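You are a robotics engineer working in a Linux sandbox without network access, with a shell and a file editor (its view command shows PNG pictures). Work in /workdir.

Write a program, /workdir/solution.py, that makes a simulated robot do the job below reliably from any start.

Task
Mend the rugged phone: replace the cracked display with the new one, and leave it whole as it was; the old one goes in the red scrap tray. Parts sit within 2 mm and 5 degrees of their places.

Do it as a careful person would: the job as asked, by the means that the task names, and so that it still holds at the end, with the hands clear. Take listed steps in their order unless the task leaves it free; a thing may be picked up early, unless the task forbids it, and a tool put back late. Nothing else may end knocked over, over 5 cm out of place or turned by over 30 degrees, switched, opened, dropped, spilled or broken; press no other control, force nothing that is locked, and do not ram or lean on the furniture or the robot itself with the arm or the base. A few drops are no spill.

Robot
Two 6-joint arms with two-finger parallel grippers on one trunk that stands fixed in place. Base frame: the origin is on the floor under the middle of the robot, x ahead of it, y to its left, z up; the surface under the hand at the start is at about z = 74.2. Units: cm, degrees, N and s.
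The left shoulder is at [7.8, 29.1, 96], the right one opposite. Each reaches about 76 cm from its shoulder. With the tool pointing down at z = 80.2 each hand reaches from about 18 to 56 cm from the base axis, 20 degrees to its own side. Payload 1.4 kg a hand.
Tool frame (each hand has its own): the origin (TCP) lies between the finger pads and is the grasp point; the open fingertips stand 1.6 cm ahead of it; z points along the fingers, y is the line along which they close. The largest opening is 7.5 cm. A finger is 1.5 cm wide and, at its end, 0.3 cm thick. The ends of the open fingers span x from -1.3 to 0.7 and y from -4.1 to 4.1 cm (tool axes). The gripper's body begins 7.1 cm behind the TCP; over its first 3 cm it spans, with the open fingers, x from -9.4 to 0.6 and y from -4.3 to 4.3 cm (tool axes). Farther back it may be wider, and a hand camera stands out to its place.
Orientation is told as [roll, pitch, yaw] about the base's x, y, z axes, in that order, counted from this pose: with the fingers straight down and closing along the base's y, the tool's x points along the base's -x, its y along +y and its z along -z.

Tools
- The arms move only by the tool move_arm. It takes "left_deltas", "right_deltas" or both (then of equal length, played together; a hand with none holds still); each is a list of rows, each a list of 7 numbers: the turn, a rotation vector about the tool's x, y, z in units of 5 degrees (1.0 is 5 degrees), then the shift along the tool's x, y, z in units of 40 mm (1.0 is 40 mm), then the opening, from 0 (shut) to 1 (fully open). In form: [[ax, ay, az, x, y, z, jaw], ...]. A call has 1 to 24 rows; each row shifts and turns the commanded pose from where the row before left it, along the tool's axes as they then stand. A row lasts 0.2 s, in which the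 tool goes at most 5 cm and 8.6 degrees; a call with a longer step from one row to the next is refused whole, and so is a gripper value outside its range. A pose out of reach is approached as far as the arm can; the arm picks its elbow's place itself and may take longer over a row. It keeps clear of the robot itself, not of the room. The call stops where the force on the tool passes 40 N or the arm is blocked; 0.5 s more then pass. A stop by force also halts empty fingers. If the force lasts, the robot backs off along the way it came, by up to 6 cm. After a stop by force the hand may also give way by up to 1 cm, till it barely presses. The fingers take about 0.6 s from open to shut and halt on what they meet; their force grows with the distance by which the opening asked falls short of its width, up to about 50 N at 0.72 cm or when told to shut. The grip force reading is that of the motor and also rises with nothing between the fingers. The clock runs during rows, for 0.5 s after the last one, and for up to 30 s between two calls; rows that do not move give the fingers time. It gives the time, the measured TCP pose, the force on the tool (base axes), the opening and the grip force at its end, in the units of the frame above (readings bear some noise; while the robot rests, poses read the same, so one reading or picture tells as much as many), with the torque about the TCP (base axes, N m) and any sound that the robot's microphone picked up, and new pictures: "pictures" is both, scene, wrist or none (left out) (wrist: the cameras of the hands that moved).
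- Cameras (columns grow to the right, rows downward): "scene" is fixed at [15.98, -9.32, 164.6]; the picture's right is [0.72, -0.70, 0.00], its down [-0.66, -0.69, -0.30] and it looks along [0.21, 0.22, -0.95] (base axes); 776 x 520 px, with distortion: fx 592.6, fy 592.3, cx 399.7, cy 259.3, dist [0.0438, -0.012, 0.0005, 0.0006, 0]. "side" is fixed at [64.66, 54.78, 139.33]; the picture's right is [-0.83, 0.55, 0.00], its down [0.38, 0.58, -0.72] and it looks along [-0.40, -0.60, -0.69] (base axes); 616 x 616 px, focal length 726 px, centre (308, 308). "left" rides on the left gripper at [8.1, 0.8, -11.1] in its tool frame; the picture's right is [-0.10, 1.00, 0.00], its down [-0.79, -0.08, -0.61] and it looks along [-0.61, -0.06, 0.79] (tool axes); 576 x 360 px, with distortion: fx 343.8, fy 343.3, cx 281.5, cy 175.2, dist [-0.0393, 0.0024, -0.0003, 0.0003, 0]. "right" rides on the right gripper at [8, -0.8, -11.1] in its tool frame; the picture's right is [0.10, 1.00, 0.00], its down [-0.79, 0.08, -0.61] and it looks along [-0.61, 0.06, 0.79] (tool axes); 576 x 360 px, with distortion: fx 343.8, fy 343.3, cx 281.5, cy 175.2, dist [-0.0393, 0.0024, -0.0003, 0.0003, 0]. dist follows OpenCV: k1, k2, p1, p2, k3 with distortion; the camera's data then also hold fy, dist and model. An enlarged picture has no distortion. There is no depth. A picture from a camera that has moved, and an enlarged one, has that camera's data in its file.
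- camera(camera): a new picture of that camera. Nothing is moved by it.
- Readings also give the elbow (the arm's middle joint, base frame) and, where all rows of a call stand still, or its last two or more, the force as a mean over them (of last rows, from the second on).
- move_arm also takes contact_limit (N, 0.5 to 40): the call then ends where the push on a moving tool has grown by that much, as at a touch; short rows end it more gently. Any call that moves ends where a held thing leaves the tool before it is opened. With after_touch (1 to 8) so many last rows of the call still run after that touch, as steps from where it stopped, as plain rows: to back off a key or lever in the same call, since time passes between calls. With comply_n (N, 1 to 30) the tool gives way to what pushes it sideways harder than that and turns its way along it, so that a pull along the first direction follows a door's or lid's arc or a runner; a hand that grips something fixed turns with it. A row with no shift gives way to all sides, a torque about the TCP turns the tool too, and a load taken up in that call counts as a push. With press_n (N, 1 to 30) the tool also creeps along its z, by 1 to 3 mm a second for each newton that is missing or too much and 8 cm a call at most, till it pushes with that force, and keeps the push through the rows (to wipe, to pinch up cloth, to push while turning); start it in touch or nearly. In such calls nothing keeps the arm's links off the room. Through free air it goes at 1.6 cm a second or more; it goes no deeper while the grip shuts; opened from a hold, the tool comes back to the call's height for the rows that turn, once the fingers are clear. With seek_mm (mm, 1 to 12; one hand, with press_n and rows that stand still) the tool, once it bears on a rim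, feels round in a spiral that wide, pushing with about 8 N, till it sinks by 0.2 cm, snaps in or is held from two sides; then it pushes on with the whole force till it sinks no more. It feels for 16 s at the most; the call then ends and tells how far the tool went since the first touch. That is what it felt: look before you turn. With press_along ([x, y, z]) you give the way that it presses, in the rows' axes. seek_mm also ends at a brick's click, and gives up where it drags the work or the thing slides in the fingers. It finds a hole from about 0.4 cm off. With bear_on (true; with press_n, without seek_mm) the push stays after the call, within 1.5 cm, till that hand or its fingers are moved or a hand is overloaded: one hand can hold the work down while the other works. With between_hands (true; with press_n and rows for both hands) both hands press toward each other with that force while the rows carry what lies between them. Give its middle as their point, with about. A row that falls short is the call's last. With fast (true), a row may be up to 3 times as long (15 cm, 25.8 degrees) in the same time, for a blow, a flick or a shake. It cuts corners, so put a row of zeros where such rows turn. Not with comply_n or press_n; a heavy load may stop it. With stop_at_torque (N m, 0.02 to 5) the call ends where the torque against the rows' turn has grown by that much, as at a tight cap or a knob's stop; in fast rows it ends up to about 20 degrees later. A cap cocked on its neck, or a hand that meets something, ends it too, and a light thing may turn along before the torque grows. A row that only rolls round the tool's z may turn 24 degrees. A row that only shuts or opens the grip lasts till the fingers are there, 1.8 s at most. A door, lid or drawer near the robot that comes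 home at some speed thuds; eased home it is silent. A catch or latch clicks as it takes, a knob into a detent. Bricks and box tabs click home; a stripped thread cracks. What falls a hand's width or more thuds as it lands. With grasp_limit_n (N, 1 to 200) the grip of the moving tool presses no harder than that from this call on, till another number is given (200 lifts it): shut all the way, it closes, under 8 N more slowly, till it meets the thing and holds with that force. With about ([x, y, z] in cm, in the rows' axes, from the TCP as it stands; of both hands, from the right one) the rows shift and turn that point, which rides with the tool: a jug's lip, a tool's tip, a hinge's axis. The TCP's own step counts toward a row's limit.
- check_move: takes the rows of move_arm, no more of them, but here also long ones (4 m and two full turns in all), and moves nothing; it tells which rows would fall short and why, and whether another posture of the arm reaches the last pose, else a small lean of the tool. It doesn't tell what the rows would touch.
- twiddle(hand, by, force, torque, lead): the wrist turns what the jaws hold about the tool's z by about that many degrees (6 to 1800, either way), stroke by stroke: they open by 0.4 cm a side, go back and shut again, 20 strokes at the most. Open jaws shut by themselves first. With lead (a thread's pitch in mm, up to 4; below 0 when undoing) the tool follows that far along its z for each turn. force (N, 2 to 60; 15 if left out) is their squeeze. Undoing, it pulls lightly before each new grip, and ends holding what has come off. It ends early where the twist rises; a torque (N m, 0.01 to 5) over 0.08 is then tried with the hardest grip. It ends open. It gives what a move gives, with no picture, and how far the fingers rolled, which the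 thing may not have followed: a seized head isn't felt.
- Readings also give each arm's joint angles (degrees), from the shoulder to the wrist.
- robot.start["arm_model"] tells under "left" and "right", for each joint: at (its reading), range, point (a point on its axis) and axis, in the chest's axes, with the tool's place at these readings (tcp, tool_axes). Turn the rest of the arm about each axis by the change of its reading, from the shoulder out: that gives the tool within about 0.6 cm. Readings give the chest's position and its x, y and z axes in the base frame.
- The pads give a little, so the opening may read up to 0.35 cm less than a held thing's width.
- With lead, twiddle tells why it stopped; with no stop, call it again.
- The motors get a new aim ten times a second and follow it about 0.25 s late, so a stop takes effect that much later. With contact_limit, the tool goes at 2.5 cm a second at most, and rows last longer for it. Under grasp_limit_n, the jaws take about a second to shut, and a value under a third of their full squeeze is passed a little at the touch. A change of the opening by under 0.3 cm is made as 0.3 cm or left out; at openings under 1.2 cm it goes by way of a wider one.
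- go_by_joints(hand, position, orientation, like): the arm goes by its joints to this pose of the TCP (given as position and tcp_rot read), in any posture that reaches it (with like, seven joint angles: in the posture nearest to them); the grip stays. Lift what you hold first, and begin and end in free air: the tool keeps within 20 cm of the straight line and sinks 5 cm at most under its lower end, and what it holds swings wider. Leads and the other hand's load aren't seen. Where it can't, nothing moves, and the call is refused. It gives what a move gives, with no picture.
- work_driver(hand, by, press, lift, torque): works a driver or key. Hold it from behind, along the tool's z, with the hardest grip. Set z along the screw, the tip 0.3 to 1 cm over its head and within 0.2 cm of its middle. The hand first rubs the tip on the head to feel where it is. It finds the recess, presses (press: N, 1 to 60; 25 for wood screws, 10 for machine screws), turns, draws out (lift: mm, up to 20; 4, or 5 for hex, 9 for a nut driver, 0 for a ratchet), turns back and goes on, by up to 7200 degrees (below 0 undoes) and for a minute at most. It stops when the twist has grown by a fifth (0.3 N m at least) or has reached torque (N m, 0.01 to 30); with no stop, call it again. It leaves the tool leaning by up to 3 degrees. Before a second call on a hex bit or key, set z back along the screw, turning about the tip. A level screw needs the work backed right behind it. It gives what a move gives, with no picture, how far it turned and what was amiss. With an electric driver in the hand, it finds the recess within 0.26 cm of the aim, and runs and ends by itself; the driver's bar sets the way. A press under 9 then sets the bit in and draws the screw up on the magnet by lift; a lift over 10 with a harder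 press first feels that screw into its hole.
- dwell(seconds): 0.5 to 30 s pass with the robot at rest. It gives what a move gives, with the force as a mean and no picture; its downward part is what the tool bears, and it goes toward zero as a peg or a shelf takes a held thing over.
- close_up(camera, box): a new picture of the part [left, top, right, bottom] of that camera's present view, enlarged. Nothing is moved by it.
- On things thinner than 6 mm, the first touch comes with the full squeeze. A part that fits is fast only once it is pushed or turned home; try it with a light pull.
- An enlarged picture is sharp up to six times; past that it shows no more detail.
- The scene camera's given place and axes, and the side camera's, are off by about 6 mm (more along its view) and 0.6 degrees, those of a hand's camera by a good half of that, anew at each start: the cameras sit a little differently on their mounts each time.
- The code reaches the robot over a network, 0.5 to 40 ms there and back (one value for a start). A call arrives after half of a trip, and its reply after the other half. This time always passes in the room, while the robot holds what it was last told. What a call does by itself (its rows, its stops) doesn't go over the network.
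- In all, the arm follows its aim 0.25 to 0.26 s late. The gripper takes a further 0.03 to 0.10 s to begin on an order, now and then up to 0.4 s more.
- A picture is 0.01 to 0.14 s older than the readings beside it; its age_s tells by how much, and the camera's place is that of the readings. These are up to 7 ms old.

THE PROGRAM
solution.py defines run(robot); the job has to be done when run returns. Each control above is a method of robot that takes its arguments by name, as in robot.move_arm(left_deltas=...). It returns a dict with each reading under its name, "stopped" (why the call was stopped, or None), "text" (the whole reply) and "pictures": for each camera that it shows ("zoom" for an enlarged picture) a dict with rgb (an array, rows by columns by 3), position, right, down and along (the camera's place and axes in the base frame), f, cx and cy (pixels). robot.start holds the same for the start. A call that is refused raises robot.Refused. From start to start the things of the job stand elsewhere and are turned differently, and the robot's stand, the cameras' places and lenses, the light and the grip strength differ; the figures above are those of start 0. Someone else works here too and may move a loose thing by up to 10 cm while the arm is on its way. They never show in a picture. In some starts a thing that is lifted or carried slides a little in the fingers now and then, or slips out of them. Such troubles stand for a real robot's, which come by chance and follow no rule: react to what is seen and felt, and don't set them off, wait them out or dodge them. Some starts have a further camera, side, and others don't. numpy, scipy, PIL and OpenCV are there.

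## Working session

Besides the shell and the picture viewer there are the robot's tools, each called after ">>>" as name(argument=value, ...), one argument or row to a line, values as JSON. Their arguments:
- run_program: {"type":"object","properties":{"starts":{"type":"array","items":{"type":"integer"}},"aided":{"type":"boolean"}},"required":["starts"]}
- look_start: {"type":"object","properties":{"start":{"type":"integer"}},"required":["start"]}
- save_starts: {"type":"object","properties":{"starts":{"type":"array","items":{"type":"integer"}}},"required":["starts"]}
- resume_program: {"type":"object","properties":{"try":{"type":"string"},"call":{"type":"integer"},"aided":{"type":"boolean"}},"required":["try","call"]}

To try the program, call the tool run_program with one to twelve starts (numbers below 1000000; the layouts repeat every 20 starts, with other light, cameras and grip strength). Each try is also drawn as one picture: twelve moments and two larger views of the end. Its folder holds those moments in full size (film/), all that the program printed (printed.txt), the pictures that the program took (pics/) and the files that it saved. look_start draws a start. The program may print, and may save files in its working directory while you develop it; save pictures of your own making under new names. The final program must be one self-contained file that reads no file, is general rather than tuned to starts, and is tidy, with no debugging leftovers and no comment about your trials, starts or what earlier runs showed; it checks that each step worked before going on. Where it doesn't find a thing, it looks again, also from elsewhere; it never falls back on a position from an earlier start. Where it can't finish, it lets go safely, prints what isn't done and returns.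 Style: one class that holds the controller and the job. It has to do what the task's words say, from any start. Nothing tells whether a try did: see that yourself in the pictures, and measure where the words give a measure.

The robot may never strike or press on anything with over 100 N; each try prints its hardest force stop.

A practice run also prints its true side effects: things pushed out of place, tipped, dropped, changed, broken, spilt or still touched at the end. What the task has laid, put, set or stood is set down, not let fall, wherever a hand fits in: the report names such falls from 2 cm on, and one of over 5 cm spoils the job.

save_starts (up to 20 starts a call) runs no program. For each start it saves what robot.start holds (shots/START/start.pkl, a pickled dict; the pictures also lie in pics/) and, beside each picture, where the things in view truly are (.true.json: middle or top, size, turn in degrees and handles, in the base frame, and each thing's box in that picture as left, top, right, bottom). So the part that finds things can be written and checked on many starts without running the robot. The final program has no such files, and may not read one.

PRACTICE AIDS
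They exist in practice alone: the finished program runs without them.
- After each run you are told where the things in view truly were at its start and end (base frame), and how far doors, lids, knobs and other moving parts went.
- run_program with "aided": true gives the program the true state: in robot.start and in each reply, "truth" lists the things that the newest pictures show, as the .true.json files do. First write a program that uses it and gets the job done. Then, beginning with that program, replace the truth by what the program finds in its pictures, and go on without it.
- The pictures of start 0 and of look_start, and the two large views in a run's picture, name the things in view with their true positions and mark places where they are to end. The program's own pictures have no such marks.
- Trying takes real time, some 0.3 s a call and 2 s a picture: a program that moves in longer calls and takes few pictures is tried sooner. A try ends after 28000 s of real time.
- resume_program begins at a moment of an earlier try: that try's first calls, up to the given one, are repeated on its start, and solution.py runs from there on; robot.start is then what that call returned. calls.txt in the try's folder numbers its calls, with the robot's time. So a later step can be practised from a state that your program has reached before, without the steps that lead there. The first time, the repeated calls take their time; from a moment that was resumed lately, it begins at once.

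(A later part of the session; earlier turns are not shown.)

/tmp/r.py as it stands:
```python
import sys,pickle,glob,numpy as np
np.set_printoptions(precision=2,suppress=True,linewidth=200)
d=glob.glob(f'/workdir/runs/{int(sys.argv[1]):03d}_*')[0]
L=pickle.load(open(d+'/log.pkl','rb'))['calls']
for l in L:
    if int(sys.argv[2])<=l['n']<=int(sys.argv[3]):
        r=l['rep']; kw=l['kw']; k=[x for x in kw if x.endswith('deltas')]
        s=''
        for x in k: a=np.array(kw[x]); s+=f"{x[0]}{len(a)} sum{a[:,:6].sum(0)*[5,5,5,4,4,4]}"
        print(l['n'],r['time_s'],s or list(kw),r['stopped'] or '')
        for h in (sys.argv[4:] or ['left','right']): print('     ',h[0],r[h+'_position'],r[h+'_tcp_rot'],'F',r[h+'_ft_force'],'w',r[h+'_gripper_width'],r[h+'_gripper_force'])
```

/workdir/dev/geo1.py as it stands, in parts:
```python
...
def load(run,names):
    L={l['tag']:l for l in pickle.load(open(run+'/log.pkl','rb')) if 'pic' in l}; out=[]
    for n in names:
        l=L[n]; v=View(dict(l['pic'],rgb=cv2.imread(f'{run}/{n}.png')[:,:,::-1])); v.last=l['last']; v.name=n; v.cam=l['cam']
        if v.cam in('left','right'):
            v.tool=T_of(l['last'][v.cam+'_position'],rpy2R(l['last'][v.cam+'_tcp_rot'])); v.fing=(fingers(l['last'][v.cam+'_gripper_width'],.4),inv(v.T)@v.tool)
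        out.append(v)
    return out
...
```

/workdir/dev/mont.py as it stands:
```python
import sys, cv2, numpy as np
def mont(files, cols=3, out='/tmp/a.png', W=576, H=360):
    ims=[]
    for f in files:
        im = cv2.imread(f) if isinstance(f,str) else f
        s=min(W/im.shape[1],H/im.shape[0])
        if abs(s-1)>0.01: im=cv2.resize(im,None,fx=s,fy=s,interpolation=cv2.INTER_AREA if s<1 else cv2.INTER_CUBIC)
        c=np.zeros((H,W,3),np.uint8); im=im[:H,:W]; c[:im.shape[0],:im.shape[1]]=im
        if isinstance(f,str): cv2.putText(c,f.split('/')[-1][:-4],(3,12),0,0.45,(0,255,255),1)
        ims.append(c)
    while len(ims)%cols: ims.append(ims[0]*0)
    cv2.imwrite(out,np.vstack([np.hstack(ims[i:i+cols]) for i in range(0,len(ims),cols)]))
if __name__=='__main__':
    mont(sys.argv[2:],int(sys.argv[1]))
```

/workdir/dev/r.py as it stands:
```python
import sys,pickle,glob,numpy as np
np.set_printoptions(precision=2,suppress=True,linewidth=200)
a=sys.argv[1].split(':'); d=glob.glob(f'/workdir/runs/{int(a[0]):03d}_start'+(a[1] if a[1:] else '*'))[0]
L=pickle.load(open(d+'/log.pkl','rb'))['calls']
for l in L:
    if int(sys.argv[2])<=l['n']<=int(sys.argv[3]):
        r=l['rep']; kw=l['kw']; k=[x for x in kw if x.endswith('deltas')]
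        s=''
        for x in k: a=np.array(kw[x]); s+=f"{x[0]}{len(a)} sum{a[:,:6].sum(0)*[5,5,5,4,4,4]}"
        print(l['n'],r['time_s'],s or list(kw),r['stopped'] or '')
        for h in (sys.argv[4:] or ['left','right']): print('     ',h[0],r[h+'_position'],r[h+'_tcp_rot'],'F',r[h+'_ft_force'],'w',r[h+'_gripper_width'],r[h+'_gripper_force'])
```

```bash
cd /workdir && cat runs/047_start71/dev.txt | cut -c1-200 | grep -v "see l" | sed -n 1,80p; cat runs/047_start71/dev.txt | cut -c1-200 | tail -32
```

```text
[0] ===== find_phone t=0
[6]    see s fixture s1.5 0.91 fixtu[-0.2   0.03  0.29  0.34 -0.1   0.03]
[6]   seek fixture [43.65  9.83 74.2   0.03]
[6] ===== find_others t=7
[8]    see s tray s1.5 0.93 tray[ 0.02 -0.09 -0.03 -0.02  0.03 -0.06]
[8]   seek tray [ 43.61 -12.69  74.2   -0.06]
[10]    see s new dis s1.5 1.00 new d[ 0.17  0.02 -0.04  0.2  -1.59  1.22]
[10]   seek new display [51.71 28.91 75.3  38.72]
[10] ===== get_ready right t=7
[14]   calibrate right [-0.04 -0.34 13.58]
[16] ===== get_ready left t=20
[20]   calibrate left [-0.01 -0.1  13.73]
[23] ===== keep_room t=28
[27] CHECK right hand would fall short: row 4 (row 4: the arm would meet the other arm; short by 1.5 cm and 0.0 degrees; another posture of the arm reaches the last pose)
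[27]   plan_pull bezel at -6.5 lean 31 hold 0.3 strength 13.0 q [32. 67. 61. 28. 46. 40.] apart 1.6
[27] =====  grey bumper t=28
[29] CHECK right hand would fall short: row 2, 3, 4 (row 2: joint 4 at its end (1 is at the shoulder); short by 22.3 cm and 66.0 degrees; no clear posture reaches the last pose from here)
[29]   plan_pull grey bumper at -0.5 lean 31 hold -1.0 strength 13.0 q [30. 64. 76.  8. 38. 48.] apart 3.0
[44]   grip w=6.53
[44]   grasp grey bumper w=6.53 lean 31 held [ 0.1   0.    0.04 -0.71 -0.19 -0.  ]
[45]   grip w=0.0
[48]    see r fixture s6 0.94 slack[ 0.93  0.47 -0.65 -1.93 -0.1   3.8 ]
[50]    see r fixture s1.2 0.98 slack[ 0.08  0.23 -0.43 -1.75  0.98 -0.15]
[53] HEARD pop
[53]   hold_down tip [-0.97  0.64  2.32] want [-1.    0.46  2.95] F [1.7, 0.1, 10.0]
[69]   lay grey bumper [40.2  20.8  74.2   0.03] -> [39.82 20.9  74.22 -0.27]
[69] =====  orange bumper t=104
[71]   plan_pull orange bumper at -0.1 lean 7 hold 3.2 strength 9.2 q [ 39.  54. 113. -48.  58. -99.] apart 2.4
[82]   grip w=6.56
[82]   grasp orange bumper w=6.56 lean 7 held [-0.02  0.   -0.06 -0.09 -0.06 -0.  ]
[83]   grip w=0.0
[87]    see r fixture s6 0.85 slack[-0.38  0.09 -0.98  2.05 -0.27  3.8 ]
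[89]    see r fixture s1.2 0.93 slack[-0.57 -0.06 -0.12  1.45 -0.82  0.37]
[93] STOPPED stopped in row 8 (right hand): the arm was blocked (hand on something outside); the commanded pose is now the measured one
[95] TROUBLE in command stopped in row 8 (right hand): the arm was blocked (hand on something outside); the commanded pose is now the measured one
[104]   plan_pull orange bumper at -0.1 lean 7 hold 3.0 strength 9.4 q [ 39.  52. 112. -42.  58. -99.] apart 2.3
[126]   grip w=6.56
[126]   grasp orange bumper w=6.56 lean 7 held [ 0.2   0.    0.26  0.2  -0.4   0.  ]
[127]   grip w=0.0
[131]    see r fixture s6 0.75 slack[-1.03  0.35 -1.11  2.05 -0.63  4.15]
[133]    see r fixture s1.2 0.93 slack[-0.07 -0.27  0.02  1.48 -0.62 -0.01]
[135]   hold_down tip [3.27 0.71 2.58] want [2.96 0.45 2.95] F [-0.3, 0.4, 8.3]
[136] HEARD pop
stops so far: 1
[152]   lay orange bumper [35.4  20.8  74.2   0.03] -> [34.86 20.99 74.07  0.28]
[152] =====  bezel t=226
[156] CHECK right hand would fall short: row 2, 3, 4 (row 2: joint 6 at its end (1 is at the shoulder); short by 8.2 cm and 22.0 degrees; no clear posture reaches the last pose from here)
[156]   plan_pull bezel at -6.5 lean 30 hold 0.4 strength 13.0 q [32. 68. 56. 36. 51. 41.] apart 1.5
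[173]   grip w=5.9
[173]   grasp bezel w=5.9 lean 30 held [-0.07  0.    0.02 -0.38 -0.52 -0.  ]
[174]   grip w=0.0
[177]    see r fixture s6 0.98 slack[ 0.91  0.38 -0.24 -1.85 -1.31  3.78]
[179]    see r fixture s1.2 1.00 slack[ 0.52  0.06 -0.    0.49 -0.21 -0.43]
[181] HEARD pop
stops so far: 1
[181]   hold_down tip [0.44 0.5  3.18] want [0.41 0.4  2.95] F [-0.3, -2.2, 5.1]
[197]   lay bezel [39.6  34.6  74.2   0.03] -> [39.77 34.25 73.97 -0.07]
[197] =====  near bracket t=290
[210]   grip w=4.29
[210]   grasp near bracket w=4.29 lean 0 held [-0.1   0.   -0.05 -0.27 -0.46 -0.  ]
[222]   lay near bracket [44.4  20.2  74.2   0.03] -> [44.14 20.2  74.14 -0.02]
[222] =====  far bracket t=316
[233]   grip w=4.29
[233]   grasp far bracket w=4.29 lean 10 held [-0.03  0.    0.01  0.06  0.21  0.  ]
[246]   lay far bracket [30.6  20.8  74.2   0.03] -> [29.92 21.07 74.11 -0.1 ]
[246] ===== scrap cracked display t=341
[252]    see r fixture s2 0.77 slack[ 0.76  0.34 -0.58 -2.18 -0.13  6.03] crack[0.03 0.03 0.   0.05 0.03 0.13]
[252]    see r cracked s0 0.40
[252]    see r cracked s1.2 0.64 crack[ 0.5  -0.3   0.09  0.22 -0.34 -0.18]
[252] TROUBLE in expect the cracked display was not where it had been
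[258]    see r fixture s2 0.84 slack[-0.2  -0.04 -0.05  0.13  0.11 -0.08] crack[-0.    0.01  0.01 -0.01 -0.03 -0.21]
[258]    see r cracked s0 0.38
[258]    see r cracked s1.2 0.48 crack[ 0.02 -0.3  -0.24 -1.73  2.76 -3.06]
[258] TROUBLE in expect the cracked display was not where it had been
[264]    see r fixture s2 0.80 slack[ 0.01 -0.04  0.08  0.    0.04 -0.04] crack[-0.01 -0.    0.   -0.02  0.03  0.01]
[264]    see r cracked s0 0.40
[266]    see r fixture s0.6 0.83 slack[ 0.05  0.05  0.06  0.03  0.03 -0.06] crack[ 0.01  0.   -0.    0.02 -0.01  0.03]
[266]    see r cracked s0 0.37
[266]    see r cracked s1.2 0.38 crack[ 0.06  0.   -0.03 -0.83  0.29 -0.03]
[266] TROUBLE in expect the cracked display was not where it had been
[246] ===== scrap cracked display t=341
[252]    see r fixture s2 0.77 slack[ 0.76  0.34 -0.58 -2.18 -0.13  6.03] crack[0.03 0.03 0.   0.05 0.03 0.13]
[252]    see r cracked s0 0.40
[252]    see r cracked s1.2 0.64 crack[ 0.5  -0.3   0.09  0.22 -0.34 -0.18]
[252] TROUBLE in expect the cracked display was not where it had been
[258]    see r fixture s2 0.84 slack[-0.2  -0.04 -0.05  0.13  0.11 -0.08] crack[-0.    0.01  0.01 -0.01 -0.03 -0.21]
[258]    see r cracked s0 0.38
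[258]    see r cracked s1.2 0.48 crack[ 0.02 -0.3  -0.24 -1.73  2.76 -3.06]
[258] TROUBLE in expect the cracked display was not where it had been
[264]    see r fixture s2 0.80 slack[ 0.01 -0.04  0.08  0.    0.04 -0.04] crack[-0.01 -0.    0.   -0.02  0.03  0.01]
[264]    see r cracked s0 0.40
[266]    see r fixture s0.6 0.83 slack[ 0.05  0.05  0.06  0.03  0.03 -0.06] crack[ 0.01  0.   -0.    0.02 -0.01  0.03]
[266]    see r cracked s0 0.37
[266]    see r cracked s1.2 0.38 crack[ 0.06  0.   -0.03 -0.83  0.29 -0.03]
[266] TROUBLE in expect the cracked display was not where it had been
[272]    see r fixture s2 0.86 slack[-0.02 -0.05 -0.02  0.03  0.08 -0.02] crack[-0.   -0.   -0.    0.03 -0.03  0.  ]
[272]    see r cracked s0 0.39
[272]    see r cracked s1.2 0.51 crack[-0.06 -0.31  0.03 -0.03  0.6  -0.32]
[272] TROUBLE in expect the cracked display was not where it had been
[278]    see r fixture s2 0.79 slack[ 0.    0.02 -0.02 -0.02 -0.11  0.05] crack[-0.01  0.    0.    0.01  0.03 -0.01]
[278]    see r cracked s0 0.40
[278]    see r cracked s1.2 0.60 crack[-0.07  0.1   0.08 -0.67 -0.06 -0.62]
[278] TROUBLE in expect the cracked display was not where it had been
[283]    see r fixture s2 0.82 slack[ 0.01  0.02  0.01  0.03  0.04 -0.07] crack[ 0.03 -0.   -0.    0.   -0.04  0.  ]
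[283]    see r cracked s0 0.41
[285]    see r fixture s0.6 0.86 slack[ 0.    0.03  0.   -0.02 -0.18 -0.04] crack[ 0.    0.   -0.01  0.06 -0.04  0.05]
[285]    see r cracked s0 0.47
[294]    see r fixture s0 0.88 slack[ 0.01  0.05  0.   -0.   -0.01  0.15] crack[ 0.01 -0.   -0.01  0.05 -0.   -0.02]
[294]    see r cracked s0 0.38
[294]    see r cracked s1.2 0.62 crack[ 0.38 -0.25  0.13 -0.02  0.6  -0.34]
[294] TROUBLE in expect the cracked display was not where it had been
[294] ===== withdraw t=397
```

```bash
cd /workdir && rm -f /tmp/a.png; python3 dev/dv.py 47:62 1 2 134 136 164 166; cp /tmp/a.png /tmp/b.png; rm -f /tmp/a.png; python3 dev/dv.py 47:71 1.3 2 252 266 285 294; cat dev/dv.py
```

```text
import sys,glob; sys.path.insert(0,'/workdir/dev')
exec(open('/workdir/dev/p1.py').read()); exec(open('/workdir/dev/p2.py').read())
import pickle
from mont import mont
np.set_printoptions(precision=2,suppress=True,linewidth=170)
def drawfit(view,scene,names,z=1):
    S=visible_edges(view,scene,names); M,q=find_edges(view,S,3)
    im=cv2.resize((255*(view['rgb'][:,:,::-1]/255)**.7).astype(np.uint8),None,fx=z,fy=z,interpolation=cv2.INTER_CUBIC)
    for i,u in enumerate(S['uv']):
        good=q[i]>.4 and abs((M[i]-u)@S['normal'][i])<1.3
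        cv2.circle(im,tuple(np.round(((u+.5)*z-.5)*16).astype(int)),16,(0,255,0) if good else (255,0,255) if q[i]>.4 else (0,0,255),-1,cv2.LINE_AA,4)
    return im
def rundir(n): return glob.glob(f"/workdir/runs/{int(n):03d}_*")[0] if str(n).isdigit() else f"/workdir/runs/{int(n.split(':')[0]):03d}_start{n.split(':')[1]}"
def tracks(n): return pickle.load(open(rundir(n)+'/log.pkl','rb'))['tracks']
def loadview(n,t):
    k,cam,p=t['pic']; return make_view(dict(p,rgb=cv2.imread(f'{rundir(n)}/v{k:04d}.png')[:,:,::-1].copy()))
def dress(t,key='after'):
    sc={k:dict(on=v['on'],pose=v['pose'].copy()) for k,v in t[key].items()}
    for k,v in sc.items():
        if k in PARTS: v['shape']=PARTS[k].get('seated' if v['on']=='body' else 'shape',PARTS[k]['shape'])
        elif k in('left','right'): v['shape']=hand_shape(k,t['w'][k],.15 if v['on']=='camera' else .6)
        elif k+'_shape' in globals(): v['shape']=globals()[k+'_shape']()
    for k,v in sc.items():
        if v['on']==t['pic'][1] and k in PARTS:
            if k not in t['names']: v['shape']=[dict(s,material=FINGER) for s in v['shape']]
            elif t.get('seated'): v['shape']=PARTS[k]['seated']
    return sc
def show(n,calls,z=1,cols=3):
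    T=tracks(n); ims=[]
    for c in calls:
        ts=[t for t in T if t['pic'][0]==c]
        if not ts: ims.append(f'{rundir(n)}/v{c:04d}.png'); continue
        names=list(dict.fromkeys(sum([list(t['names']) for t in ts],[])))
        im=drawfit(loadview(n,ts[-1]),dress(ts[-1]),names,z); cv2.putText(im,str(c),(3,12),0,.45,(0,255,255),1); ims.append(im)
    mont(ims,cols,W=576*z,H=360*z)
if __name__=='__main__':
    show(sys.argv[1],[int(c) for c in sys.argv[4:]],int(sys.argv[2]),int(sys.argv[3]))
def oldview(run,name):
    l=[l for l in pickle.load(open(run+'/log.pkl','rb')) if l['tag']==name][0]
    v=make_view(dict(l['pic'],rgb=cv2.imread(f'{run}/{name}.png')[:,:,::-1].copy())); h=l['cam']
    P=pose(l['last'][h+'_position'],turn(*l['last'][h+'_tcp_rot'])@DOWN)
    return v,P,l['cal'],l['last'][h+'_gripper_width']

def redo(n,calls,z=2,cols=2,k=0):
    T=tracks(n); ims=[]
    for c in calls:
        t=[t for t in T if t['pic'][0]==c][k]; v=loadview(n,t); sc=dress(t,'before'); r=track(v,sc,t['names'],t['spreads'],t['search'])
        print(c,round(r,2),*[(a,gap(inv(PARTS[a]['seat'])@sc[a]['pose'],np.eye(4))) for a in t['spreads'] if a in PARTS and sc[a]['on']=='body'])
        im=drawfit(v,sc,t['names'],z); cv2.putText(im,str(c),(3,12),0,.45,(0,255,255),1); ims.append(im)
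    mont(ims,cols,W=576*z,H=360*z)
def mender(run,call):
    class R:
        start=pickle.load(open('/workdir/shots/0/start.pkl','rb'))
        def check_move(s,**k): return dict(text='ok')
    m=Mender(R()); m.__dict__.update(pickle.load(open(rundir(run)+f'/state{call:04d}.pkl','rb'))); return m
def freemap(m):
    pts=np.dstack([GRID,np.full(GRID.shape[:2],BENCH)]); g=m.ground(pts,0)>BENCH
    im=np.zeros(m.free.shape+(3,),np.uint8); im[m.free]=(90,160,90); im[g,2]=255
    im=cv2.resize(im[::-1,::-1],None,fx=1.5,fy=1.5,interpolation=0)
    for x in range(20,68,10): cv2.putText(im,str(x),(0,int((68-x)*7.5)),0,.4,(255,255,255),1)
    for y in range(-40,56,10): cv2.putText(im,str(y),(int((56-y)*7.5),415),0,.4,(255,255,255),1)
    return imTraceback (most recent call last):
  File "/workdir/dev/dv.py", line 37, in <module>
    show(sys.argv[1],[int(c) for c in sys.argv[4:]],int(sys.argv[2]),int(sys.argv[3]))
                                                    ~~~^^^^^^^^^^^^^
ValueError: invalid literal for int() with base 10: '1.3'
```

View /tmp/b.png

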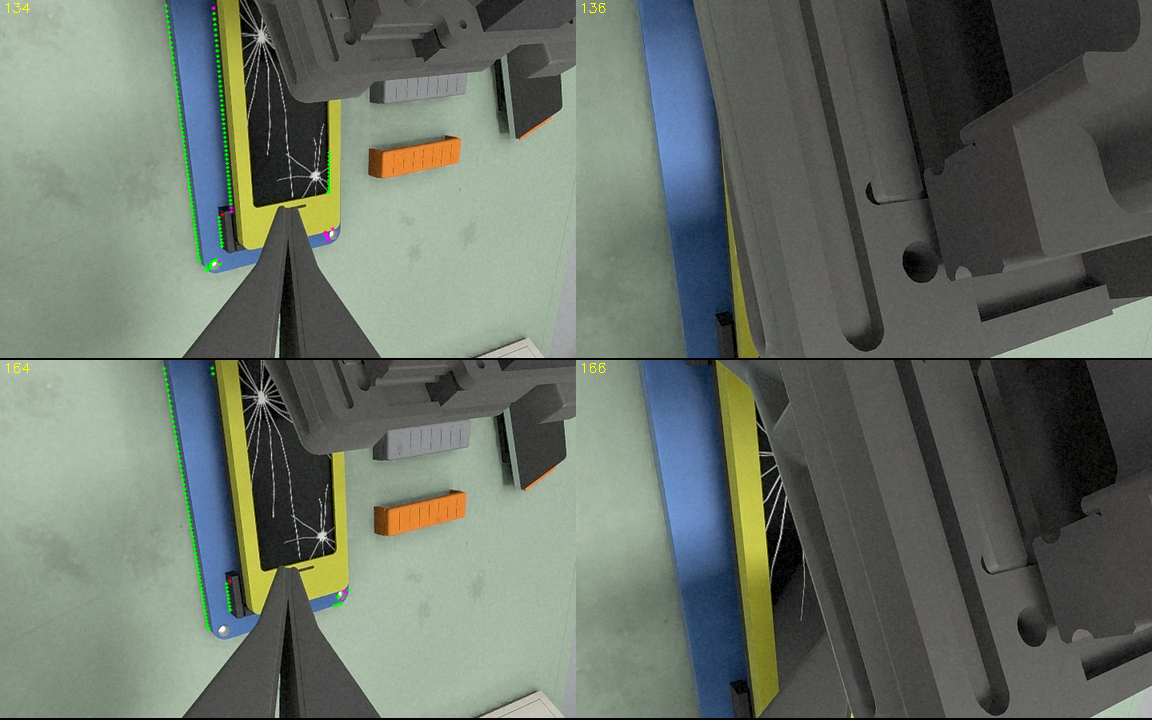

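View /tmp/a.png

```text
The path /tmp/a.png does not exist. Please provide a valid path.
```

```bash
cd /workdir && rm -f /tmp/a.png; python3 dev/dv.py 47:71 2 1 252 294; cat runs/047_start60/dev.txt | cut -c1-200 | grep -v "see l f" | sed -n 22,125p
```

```text
[44]    see l grey bu s0 0.92
[46]   grip w=6.54
[46]   grasp grey bumper w=6.54 lean 19 held [-0.03  0.   -0.02 -0.2  -0.3  -0.  ]
[47]   grip w=0.04
[50]    see r fixture s6 1.00 slack[-0.13  1.76  1.44 -2.53 -1.84 -5.28]
[52]    see r fixture s1.2 0.98 slack[ 0.15  0.64 -0.28 -2.19  0.61  0.03]
[55]   hold_down tip [-0.29  0.64  2.69] want [0.01 0.35 2.95] F [1.1, -0.3, 9.4]
[56] HEARD pop
[72]    see l grey bu s1.3 0.76 grey [ 0.11 -0.04  0.19  0.02 -0.01  0.11]
[72]   lay grey bumper [33.6  -2.6  74.2   0.25] -> [33.52 -2.53 74.39  0.02]
[72] =====  orange bumper t=107
[74]   plan_pull orange bumper at 0.0 lean 0 hold 1.3 strength 11.3 q [ 44.  44. 130. -48.  87.  94.] apart 2.6
[78]    see l orange  s0 1.00
[80]    see l orange  s0 1.00
[90]    see l orange  s0 0.99
[93]   grip w=6.57
[93]   grasp orange bumper w=6.57 lean 0 held [ 0.    0.    0.08  0.97 -0.62  0.  ]
[94]   grip w=0.04
[97]    see r fixture s6 0.96 slack[ 2.23  2.67  0.33 -4.32  0.55 -1.49]
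[99]    see r fixture s1.2 0.98 slack[ 0.13 -0.01 -0.13 -0.01  0.16  0.4 ]
[101]   hold_down tip [1.62 1.02 2.82] want [1.33 0.69 2.95] F [-0.5, 0.4, 8.7]
[102] HEARD pop
[118]    see l orange  s1.3 1.00 orang[ 0.03  0.02 -0.14 -0.03  0.07 -0.14]
[118]   lay orange bumper [28.2  19.   74.2   0.25] -> [27.6  19.18 74.06  0.29]
[118] =====  bezel t=167
[124] CHECK right hand would fall short: row 2, 3, 4 (row 2: joint 6 at its end (1 is at the shoulder); short by 14.3 cm and 65.0 degrees; no clear posture reaches the last pose from here; it does wit
[124]   plan_pull bezel at 6.0 lean 0 hold -0.4 strength 13.0 q [ 67.  46. 119. -35. 124. -58.] apart 3.9
[128]    see l bezel s0 0.97
[130]    see l bezel s0 0.98
[139]    see l bezel s0 0.97
[141]   grip w=5.93
[141]   grasp bezel w=5.93 lean 0 held [-0.08  0.    0.06 -0.45  0.68 -0.  ]
[142]   grip w=0.04
[145]    see r fixture s6 0.92 slack[-3.4  -1.37  0.01  2.46 -3.35  3.05]
[147]    see r fixture s1.2 0.86 slack[ 0.35 -0.58 -0.2   0.23  0.32 -0.55]
[151] REACH as the arm can: row 8 (row 8: the arm would meet the robot's body; short by 1.0 cm and 2.0 degrees)
right joints allow a turn about the tool's z of: [
[153] TROUBLE in command a pose was out of reach of the right arm
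[165] CHECK right hand would fall short: row 2 (row 2: joint 4 at its end (1 is at the shoulder); short by 0.5 cm and 1.0 degrees; no clear posture reaches the last pose from here; it does with the to
[166] CHECK right hand would fall short: row 2, 3, 4 (row 2: joint 6 at its end (1 is at the shoulder); short by 7.5 cm and 23.0 degrees; no clear posture reaches the last pose from here)
[166]   plan_pull bezel at 6.0 lean 0 hold -0.3 strength 13.0 q [ 68.  47. 117. -32. 126. -56.] apart 3.8
[170]    see l bezel s0 0.98
[172]    see l bezel s0 0.99
[176]    see l bezel s0 0.96
[178]   grip w=5.97
[178]   grasp bezel w=5.97 lean 0 held [0.05 0.   0.   0.09 0.18 0.  ]
[179]   grip w=0.04
[182]    see r fixture s6 0.90 slack[-3.45 -1.29 -0.1   2.16 -3.43  3.05]
[184]    see r fixture s1.2 0.85 slack[ 0.34 -0.6  -0.16  0.2   0.13 -0.61]
[188] REACH as the arm can: row 8 (row 8: the arm would meet the robot's body; short by 0.6 cm and 1.0 degrees)
right joints allow a turn about the tool's z of: [
[190] TROUBLE in command a pose was out of reach of the right arm
[203] CHECK right hand would fall short: row 2, 3, 4 (row 2: joint 6 at its end (1 is at the shoulder); short by 8.8 cm and 27.0 degrees; no clear posture reaches the last pose from here)
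[203]   plan_pull bezel at 6.0 lean 0 hold -0.5 strength 13.0 q [ 66.  45. 123. -41. 118. -62.] apart 3.8
[207]    see l bezel s0 0.98
[209]    see l bezel s0 0.99
[218]    see l bezel s0 0.97
[221]   grip w=5.93
[221]   grasp bezel w=5.93 lean 0 held [ 0.17  0.    0.02 -0.1  -0.33  0.  ]
[222]   grip w=0.04
[225]    see r fixture s6 0.98 slack[-3.29 -1.68  0.17  3.06 -3.62  2.64]
[227]    see r fixture s1.2 0.96 slack[ 0.31 -0.49 -0.2  -0.04 -0.29 -0.62]
[230] REACH as the arm can: row 7 (row 7: the arm would meet the robot's body; short by 0.5 cm and 1.0 degrees)
right joints allow a turn about the tool's z of: [
[232] TROUBLE in command a pose was out of reach of the right arm
[245] CHECK right hand would fall short: row 2, 3, 4 (row 2: joint 6 at its end (1 is at the shoulder); short by 6.9 cm and 21.0 degrees; no clear posture reaches the last pose from here)
[245]   plan_pull bezel at 6.0 lean 1 hold -0.5 strength 13.0 q [ 67.  46. 120. -37. 123. -60.] apart 3.8
[249]    see l bezel s0 0.98
[251]    see l bezel s0 0.98
[255]    see l bezel s0 0.96
[257]   grip w=5.97
[257]   grasp bezel w=5.97 lean 1 held [-0.02  0.   -0.05  0.35  0.1  -0.  ]
[258]   grip w=0.04
[261]    see r fixture s6 0.96 slack[-3.35 -1.58 -0.03  2.52 -3.51  2.98]
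[263]    see r fixture s1.2 0.90 slack[ 0.41 -0.52 -0.16 -0.11  0.02 -0.8 ]
[266] REACH as the arm can: row 8 (row 8: the arm would meet the robot's body; short by 1.1 cm and 2.0 degrees)
right joints allow a turn about the tool's z of: [
[268] TROUBLE in command a pose was out of reach of the right arm
[281] CHECK right hand would fall short: row 2, 3, 4 (row 2: joint 6 at its end (1 is at the shoulder); short by 7.2 cm and 22.0 degrees; no clear posture reaches the last pose from here)
[281]   plan_pull bezel at 6.0 lean 0 hold -0.4 strength 13.0 q [ 68.  46. 117. -31. 126. -56.] apart 3.8
[285]    see l bezel s0 0.97
[287]    see l bezel s0 0.97
[294]    see l bezel s0 0.97
[297]   grip w=5.93
[297]   grasp bezel w=5.93 lean 0 held [ 0.13  0.    0.11  0.21 -0.24 -0.  ]
[298]   grip w=0.04
[301]    see r fixture s6 0.93 slack[-3.4  -1.36 -0.11  2.12 -3.47  2.96]
[303]    see r fixture s1.2 0.81 slack[ 0.34 -0.56 -0.14 -0.16  0.02 -0.64]
[306]   hold_down tip [-0.56  0.84  2.67] want [-0.36  0.31  2.95] F [-0.7, 1.1, 10.2]
[307] HEARD pop
[323]    see l bezel s1.3 0.98 bezel[ 0.01 -0.05 -0.05 -0.4   0.68  0.05]
[323]   lay bezel [33.6  32.2  74.2   0.25] -> [33.25 32.07 74.15  0.24]
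[323] =====  near bracket t=464
[328]    see l near br s0 0.85
[330]    see l near br s0 0.89
[337]    see l near br s0 0.89
[339]   grip w=4.29
[339]   grasp near bracket w=4.29 lean 0 held [ 0.07  0.    0.07  0.26 -0.15 -0.  ]
[351]    see l near br s1.3 1.00 near [-0.06 -0.   -0.13  0.    0.02 -0.23]
[351]   lay near bracket [23.4  19.   74.2   0.25] -> [22.66 19.29 74.07 -0.11]
[351] =====  far bracket t=493
[363]   grip w=4.29
[363]   grasp far bracket w=4.29 lean 0 held [-0.04  0.    0.03 -0.18  0.04  0.  ]
[375]   lay far bracket [43.8  32.2  74.2   0.25] -> [43.74 31.99 74.1   0.72]
```

View /tmp/a.png

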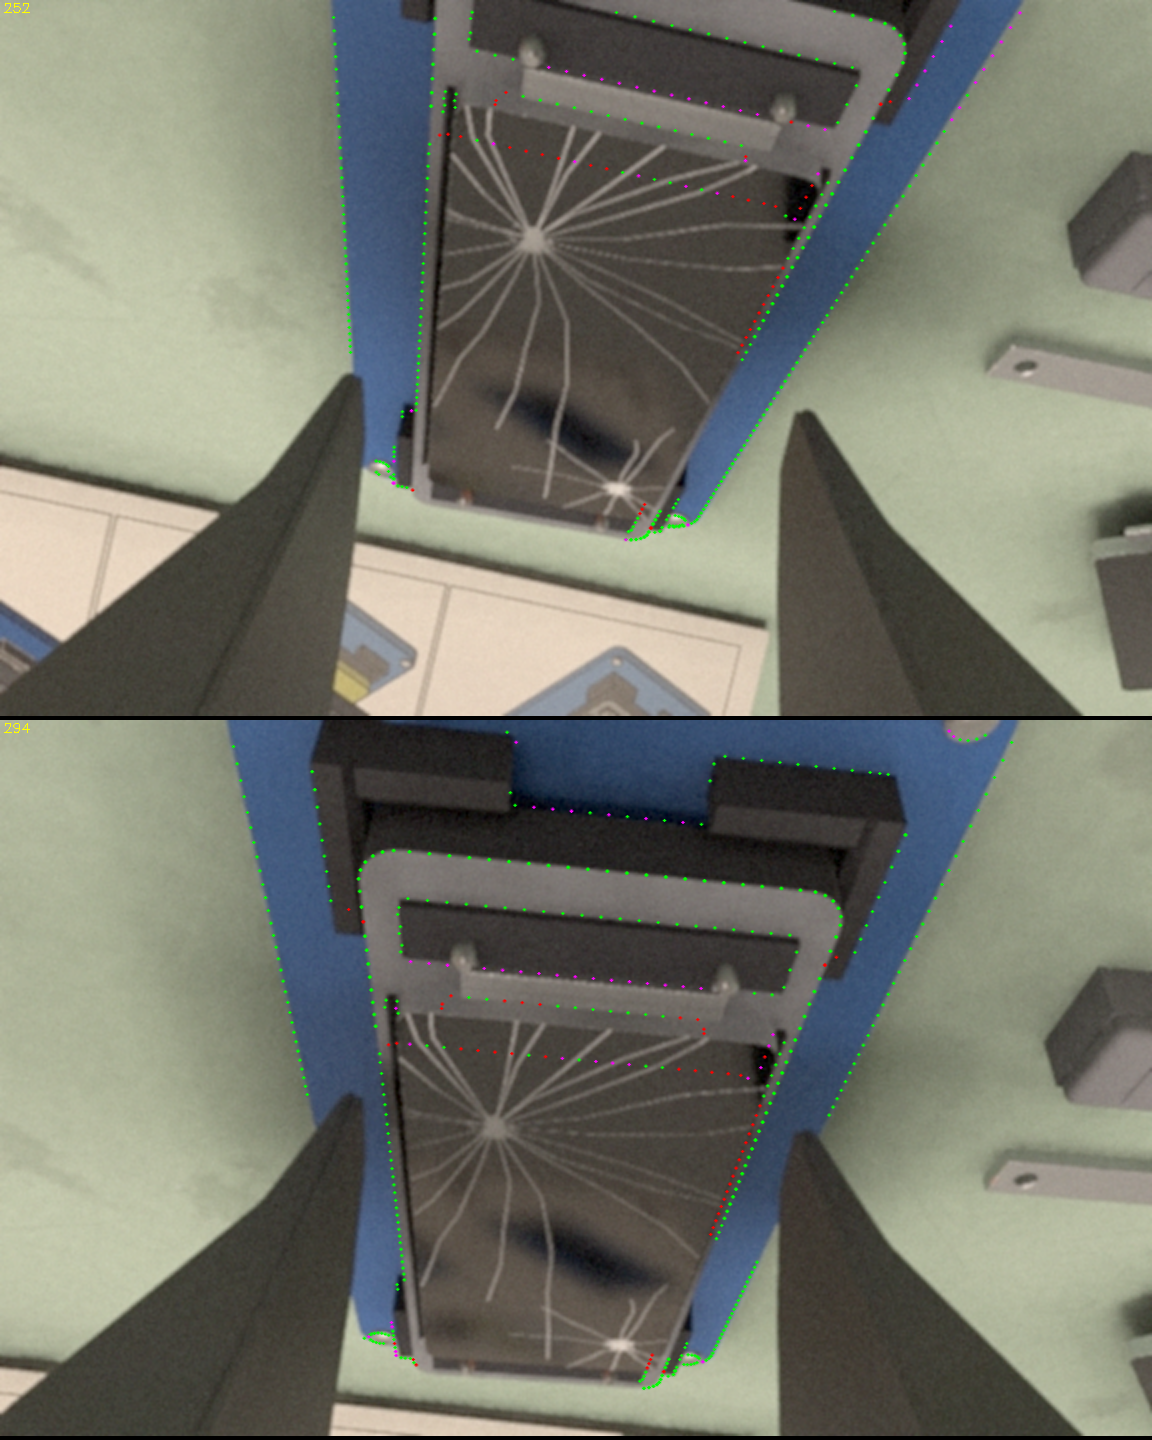

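```bash
cd /workdir && cat runs/047_start60/dev.txt | cut -c1-200 | awk '/scrap cracked/,0' | head -40; python3 dev/r.py 47:60 386 402 right
```

```text
[375] ===== scrap cracked display t=520
[381]    see r fixture s2 0.93 slack[-0.29  3.25 -0.68 -4.9  -2.15 -0.9 ] crack[ 0.04  0.04  0.   -0.03 -0.06  0.23]
[381]    see r cracked s0 0.94
[383]    see r fixture s0.6 0.92 slack[-0.03  0.26 -0.25 -0.46 -0.14 -0.07] crack[ 0.    0.02  0.   -0.03 -0.09  0.13]
[383]    see r cracked s0 0.79
[392]    see r fixture s0 0.91 slack[-0.12 -0.1  -0.07 -0.06 -0.15  0.11] crack[-0.    0.   -0.   -0.01 -0.05  0.03]
[392]    see r cracked s0 0.76
[395]   grip w=5.66
[399]    see r fixture s0 0.93 slack[ 0.    0.01 -0.02  0.08 -0.16  0.23] crack[ 0.    0.01  0.    0.08 -0.07  0.23]
[399]    see r cracked s0 0.82
[401]   grip w=4.9
[401]   grasp cracked display w=4.9 lean 5 held [ 0.03  0.   -0.03  0.18 -0.09 -0.  ]
[404] STOPPED stopped in row 8 (right hand): the held thing left the tool; the commanded pose is now the measured one
[406] TROUBLE in command stopped in row 8 (right hand): the held thing left the tool; the commanded pose is now the measured one
[414]    see r cracked s2 0.31 crack[ 1.38 -0.17  0.15 -0.01  0.06  1.14]
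[442] TROUBLE in seek the cracked display is nowhere to be seen
[448]    see r cracked s2 0.41 crack[ 1.38 -0.24  0.15  0.05  0.03  1.86]
[476] TROUBLE in seek the cracked display is nowhere to be seen
[482]    see r cracked s2 0.43 crack[ 1.37 -0.24  0.15  0.01  0.05  1.92]
[510] TROUBLE in seek the cracked display is nowhere to be seen
[516]    see r cracked s2 0.48 crack[ 1.44 -0.25  0.16  0.03  0.04  1.9 ]
[544] TROUBLE in seek the cracked display is nowhere to be seen
[550]    see r cracked s2 0.38 crack[ 1.37 -0.23  0.15  0.01  0.04  1.99]
[578] TROUBLE in seek the cracked display is nowhere to be seen
[578] ===== withdraw t=755
386 535.8 r2 sum[-1.32  1.47 -0.8   0.38  0.3  -0.1 ] 
      r [34.26, 11.66, 79.36] [5.5, -7.4, 1.6] F [-1.1, 0.4, 1.9] w 6.31 0.1
387 536.7 r2 sum[ 0.01  0.07 -0.09  0.06 -0.03  0.07] 
      r [34.22, 11.63, 79.28] [5.5, -7.3, 1.8] F [-0.4, -1.2, 1.8] w 6.31 0.0
388 537.7 r2 sum[ 0.07 -2.98  0.08 -0.7   0.68 -1.59] 
      r [34.2, 11.66, 79.38] [5.0, -7.9, 2.0] F [0.5, -1.3, -0.1] w 6.31 0.1
389 538.6 r2 sum[ 0.96  1.77  0.35  0.59 -0.77  1.63] 
      r [34.16, 11.6, 78.89] [4.9, -7.7, 2.0] F [-2.8, -3.9, 0.7] w 6.31 0.0
390 539.5 r2 sum[-2.7  -2.16  1.23 -1.21  1.27 -3.31] 
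      r [34.18, 11.5, 79.1] [4.7, -7.5, 1.6] F [-0.3, -1.6, -2.1] w 6.31 0.1
391 540.5 r2 sum[ 0.62  2.6   0.19  0.42 -0.94  1.59] 
      r [33.95, 11.26, 78.73] [4.9, -6.4, 1.4] F [0.2, 1.7, -0.6] w 6.31 0.0
393 541.7 r2 sum[-1.36 -4.18 -1.44 -1.17  0.95 -1.58] 
      r [34.42, 11.55, 79.27] [5.3, -8.0, 1.8] F [1.6, 3.1, -1.8] w 6.31 0.0
394 542.4 r1 sum[ 1.74  2.45  0.32  1.24 -0.81  1.42] 
      r [34.27, 11.54, 79.03] [5.2, -7.8, 1.9] F [3.6, 3.3, 0.5] w 6.31 0.1
395 543.9 r3 sum[-0. -0.  0.  0.  0.  0.] 
      r [34.18, 11.45, 78.86] [5.2, -7.5, 1.8] F [-0.7, -0.4, -0.1] w 5.66 23.6
396 545.3 r3 sum[-0. -0.  0.  0.  0.  0.] 
      r [34.19, 11.46, 78.87] [5.2, -7.6, 1.8] F [-0.1, 0.1, -1.4] w 6.27 0.0
397 546.2 r2 sum[-0.65 -1.56  0.13 -0.69  0.42 -1.63] 
      r [34.42, 11.63, 79.44] [5.3, -8.1, 1.8] F [-0.4, 1.1, -2.2] w 6.27 0.2
398 547.1 r2 sum[ 1.53  2.19 -0.19  1.   -0.71  1.38] 
      r [34.23, 11.55, 79.34] [5.1, -7.7, 1.9] F [0.1, 0.1, -0.8] w 6.27 0.1
400 548.1 r1 sum[-0.65 -0.26 -0.01 -0.08  0.27  0.12] 
      r [34.2, 11.53, 79.33] [5.1, -7.7, 1.9] F [-2.0, -3.1, -1.1] w 6.27 0.0
401 549.8 r3 sum[-0. -0.  0.  0.  0.  0.] 
      r [34.2, 11.53, 79.33] [5.1, -7.7, 1.9] F [-1.5, -2.3, -1.3] w 4.9 21.1
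402 551.4 r5 sum[-0.87 -1.92  0.24 -1.05  0.51 -2.86] 
      r [34.28, 11.34, 80.07] [4.7, -7.6, 1.9] F [0.4, 0.5, -2.2] w 4.9 21.4
```

```bash
cd /workdir && python3 dev/r.py 47:60 402 408 right; ls runs/047_start60/v04*.png | head -30 | xargs -n1 basename | tr '\n' ' '; rm -f /tmp/a.png; python3 dev/dv.py 47:60 1 2 392 399 414 417 422 426
```

```text
402 551.4 r5 sum[-0.87 -1.92  0.24 -1.05  0.51 -2.86] 
      r [34.28, 11.34, 80.07] [4.7, -7.6, 1.9] F [0.4, 0.5, -2.2] w 4.9 21.4
403 552.3 r2 sum[-0.8   1.52  0.21  0.72  0.52 -0.34] 
      r [34.09, 11.47, 80.35] [4.8, -7.4, 2.0] F [1.2, 1.7, -2.7] w 4.9 21.7
404 555.5 r17 sum[  0.65  -0.53   0.18   0.21 -23.6   -1.94] stopped in row 8 (right hand): the held thing left the tool; the commanded pose is now the measured one
      r [34.21, 0.76, 80.39] [4.9, -7.2, 1.5] F [-0.1, 0.3, -0.7] w 0.0 24.2
405 556.3 ['hand', 'position', 'orientation', 'like'] 
      r [34.21, 0.75, 80.38] [4.9, -7.2, 1.5] F [-0.6, -0.2, 0.0] w 0.0 38.4
406 557.0 ['hand', 'position', 'orientation', 'like'] 
      r [34.19, 0.78, 80.38] [4.9, -7.2, 1.5] F [0.6, 0.3, -0.3] w 0.0 38.2
407 557.7 l1 sum[-0.15 -0.33 -0.02 -0.07  0.03 -0.11] 
      r [34.19, 0.78, 80.38] [4.9, -7.2, 1.5] F [1.0, 0.4, -0.4] w 0.0 38.7
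408 558.5 r1 sum[-0.21 -0.22 -0.05 -0.07  0.12 -0.16] 
      r [34.2, 0.76, 80.38] [4.9, -7.2, 1.5] F [-0.3, -1.3, -0.6] w 0.0 38.6
v0414.png v0418.png v0421.png v0424.png v0427.png v0430.png v0433.png v0436.png v0439.png v0442.png v0448.png v0452.png v0455.png v0458.png v0461.png v0464.png v0467.png v0470.png v0473.png v0476.png v0482.png v0486.png v0489.png v0492.png v0495.png v0498.png [ WARN:0@0.348] global loadsave.cpp:275 findDecoder imread_('/workdir/runs/047_start60/v0417.png'): can't open/read file: check file path/integrity
Traceback (most recent call last):
  File "/workdir/dev/dv.py", line 37, in <module>
    show(sys.argv[1],[int(c) for c in sys.argv[4:]],int(sys.argv[2]),int(sys.argv[3]))
    ~~~~^^^^^^^^^^^^^^^^^^^^^^^^^^^^^^^^^^^^^^^^^^^^^^^^^^^^^^^^^^^^^^^^^^^^^^^^^^^^^^
  File "/workdir/dev/dv.py", line 35, in show
    mont(ims,cols,W=576*z,H=360*z)
    ~~~~^^^^^^^^^^^^^^^^^^^^^^^^^^
  File "/workdir/dev/mont.py", line 6, in mont
    s=min(W/im.shape[1],H/im.shape[0])
            ^^^^^^^^
AttributeError: 'NoneType' object has no attribute 'shape'
```

View /workdir/runs/047_start60/film.png

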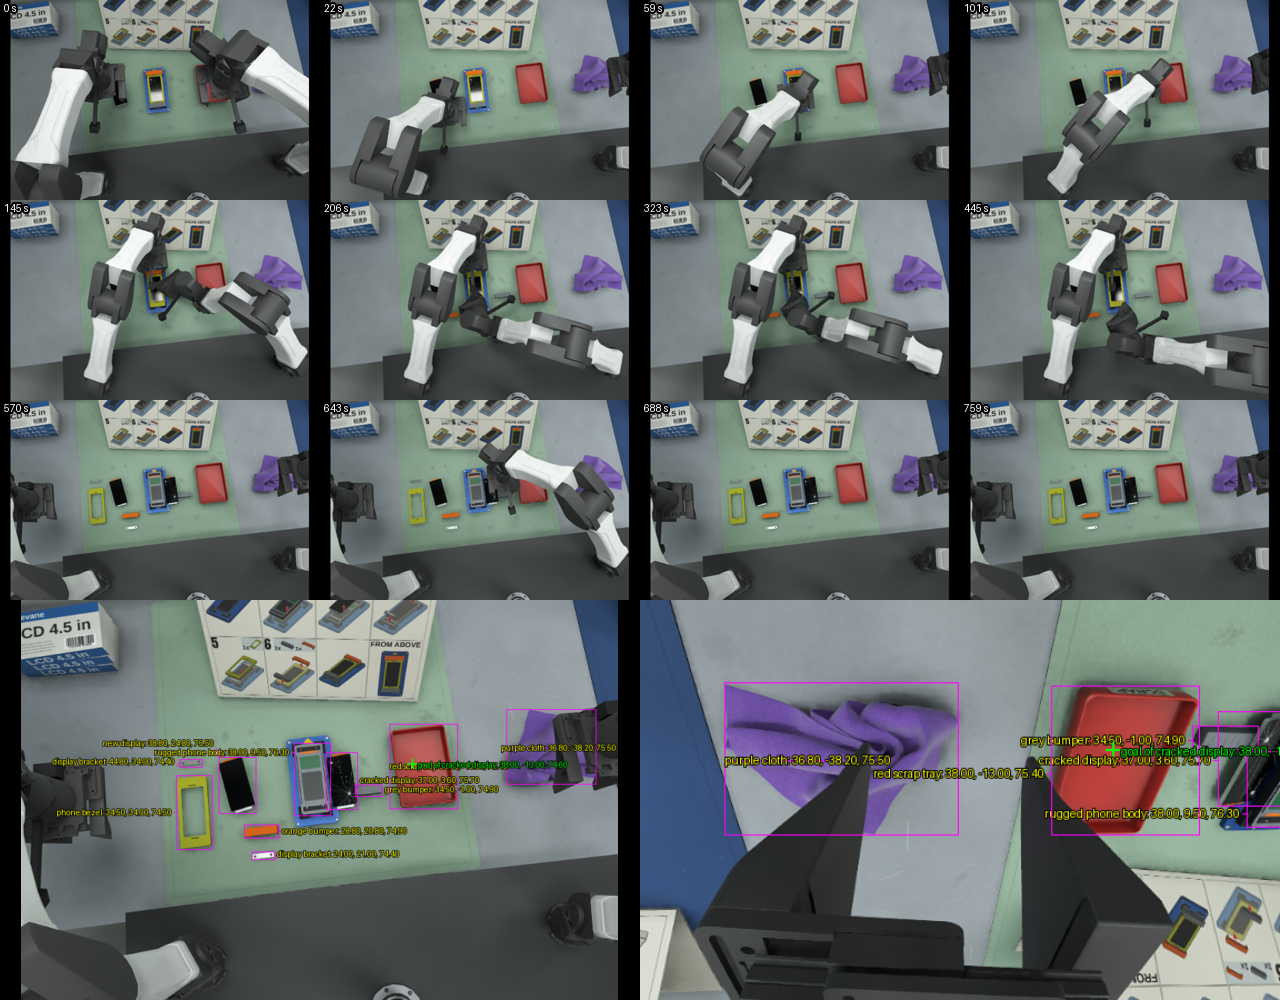

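```bash
cd /workdir; grep -l "left the tool" runs/*/dev.txt runs/*/printed.txt 2>/dev/null; ls runs/047_start72/v016*.png; rm -f /tmp/a.png; python3 - <<'E'
import sys; sys.path.insert(0,'dev')
from mont import mont
mont(['runs/047_start72/v0163.png','runs/047_start72/v0167.png','runs/047_start60/v0399.png','runs/047_start60/v0414.png','runs/047_start60/v0418.png','runs/047_start60/v0424.png'],2,W=576,H=360)
E
```

```text
runs/047_start60/dev.txt
runs/047_start72/dev.txt
runs/011_start15/printed.txt
runs/047_start60/printed.txt
runs/047_start72/printed.txt
runs/047_start72/v0163.png
runs/047_start72/v0167.png
```

View /tmp/a.png

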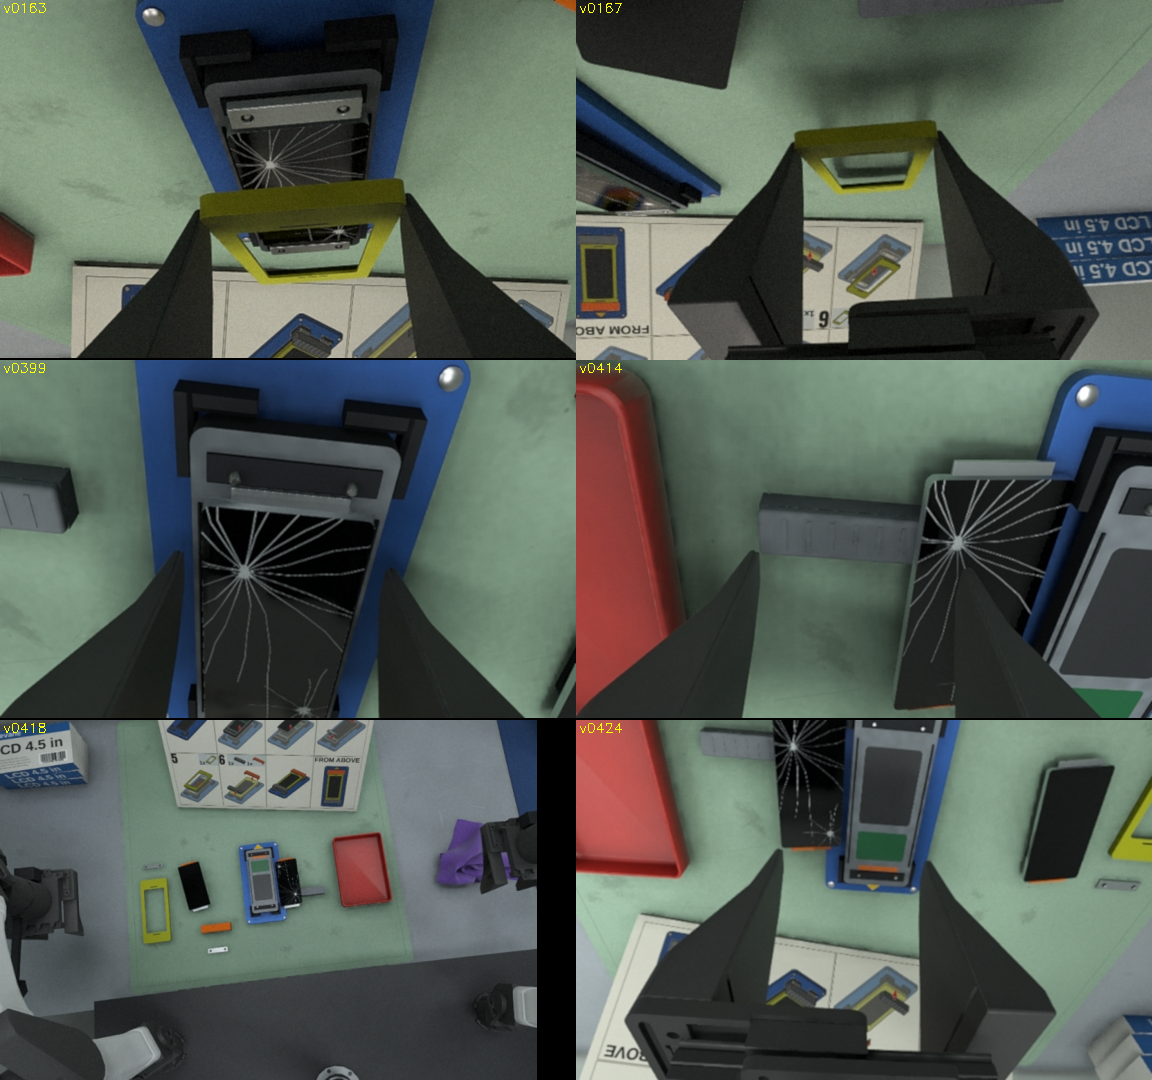

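```bash
cd /workdir && cat > solution.py <<'E'
import pickle, cv2, numpy as np
def run(robot):
    L={l['n']:l for l in pickle.load(open('/workdir/runs/047_start60/log.pkl','rb'))['calls']}
    def pic(n):
        p=robot.close_up(camera='right',box=[130,0,430,190])['pictures']['zoom']; cv2.imwrite(f'e{n}.png',p['rgb'][:,:,::-1])
    pic(0)
    rows=L[404]['kw']['right_deltas']
    for i in range(0,len(rows),2):
        r=robot.move_arm(right_deltas=rows[i:i+2],grasp_limit_n=45)
        print(i,r['time_s'],r['right_position'],r['right_gripper_width'],r['right_gripper_force'],r['stopped'])
        if i in(0,2,4,6,10): pic(i+1)
        if r['stopped']: break
E
```

```text
(no output)
```

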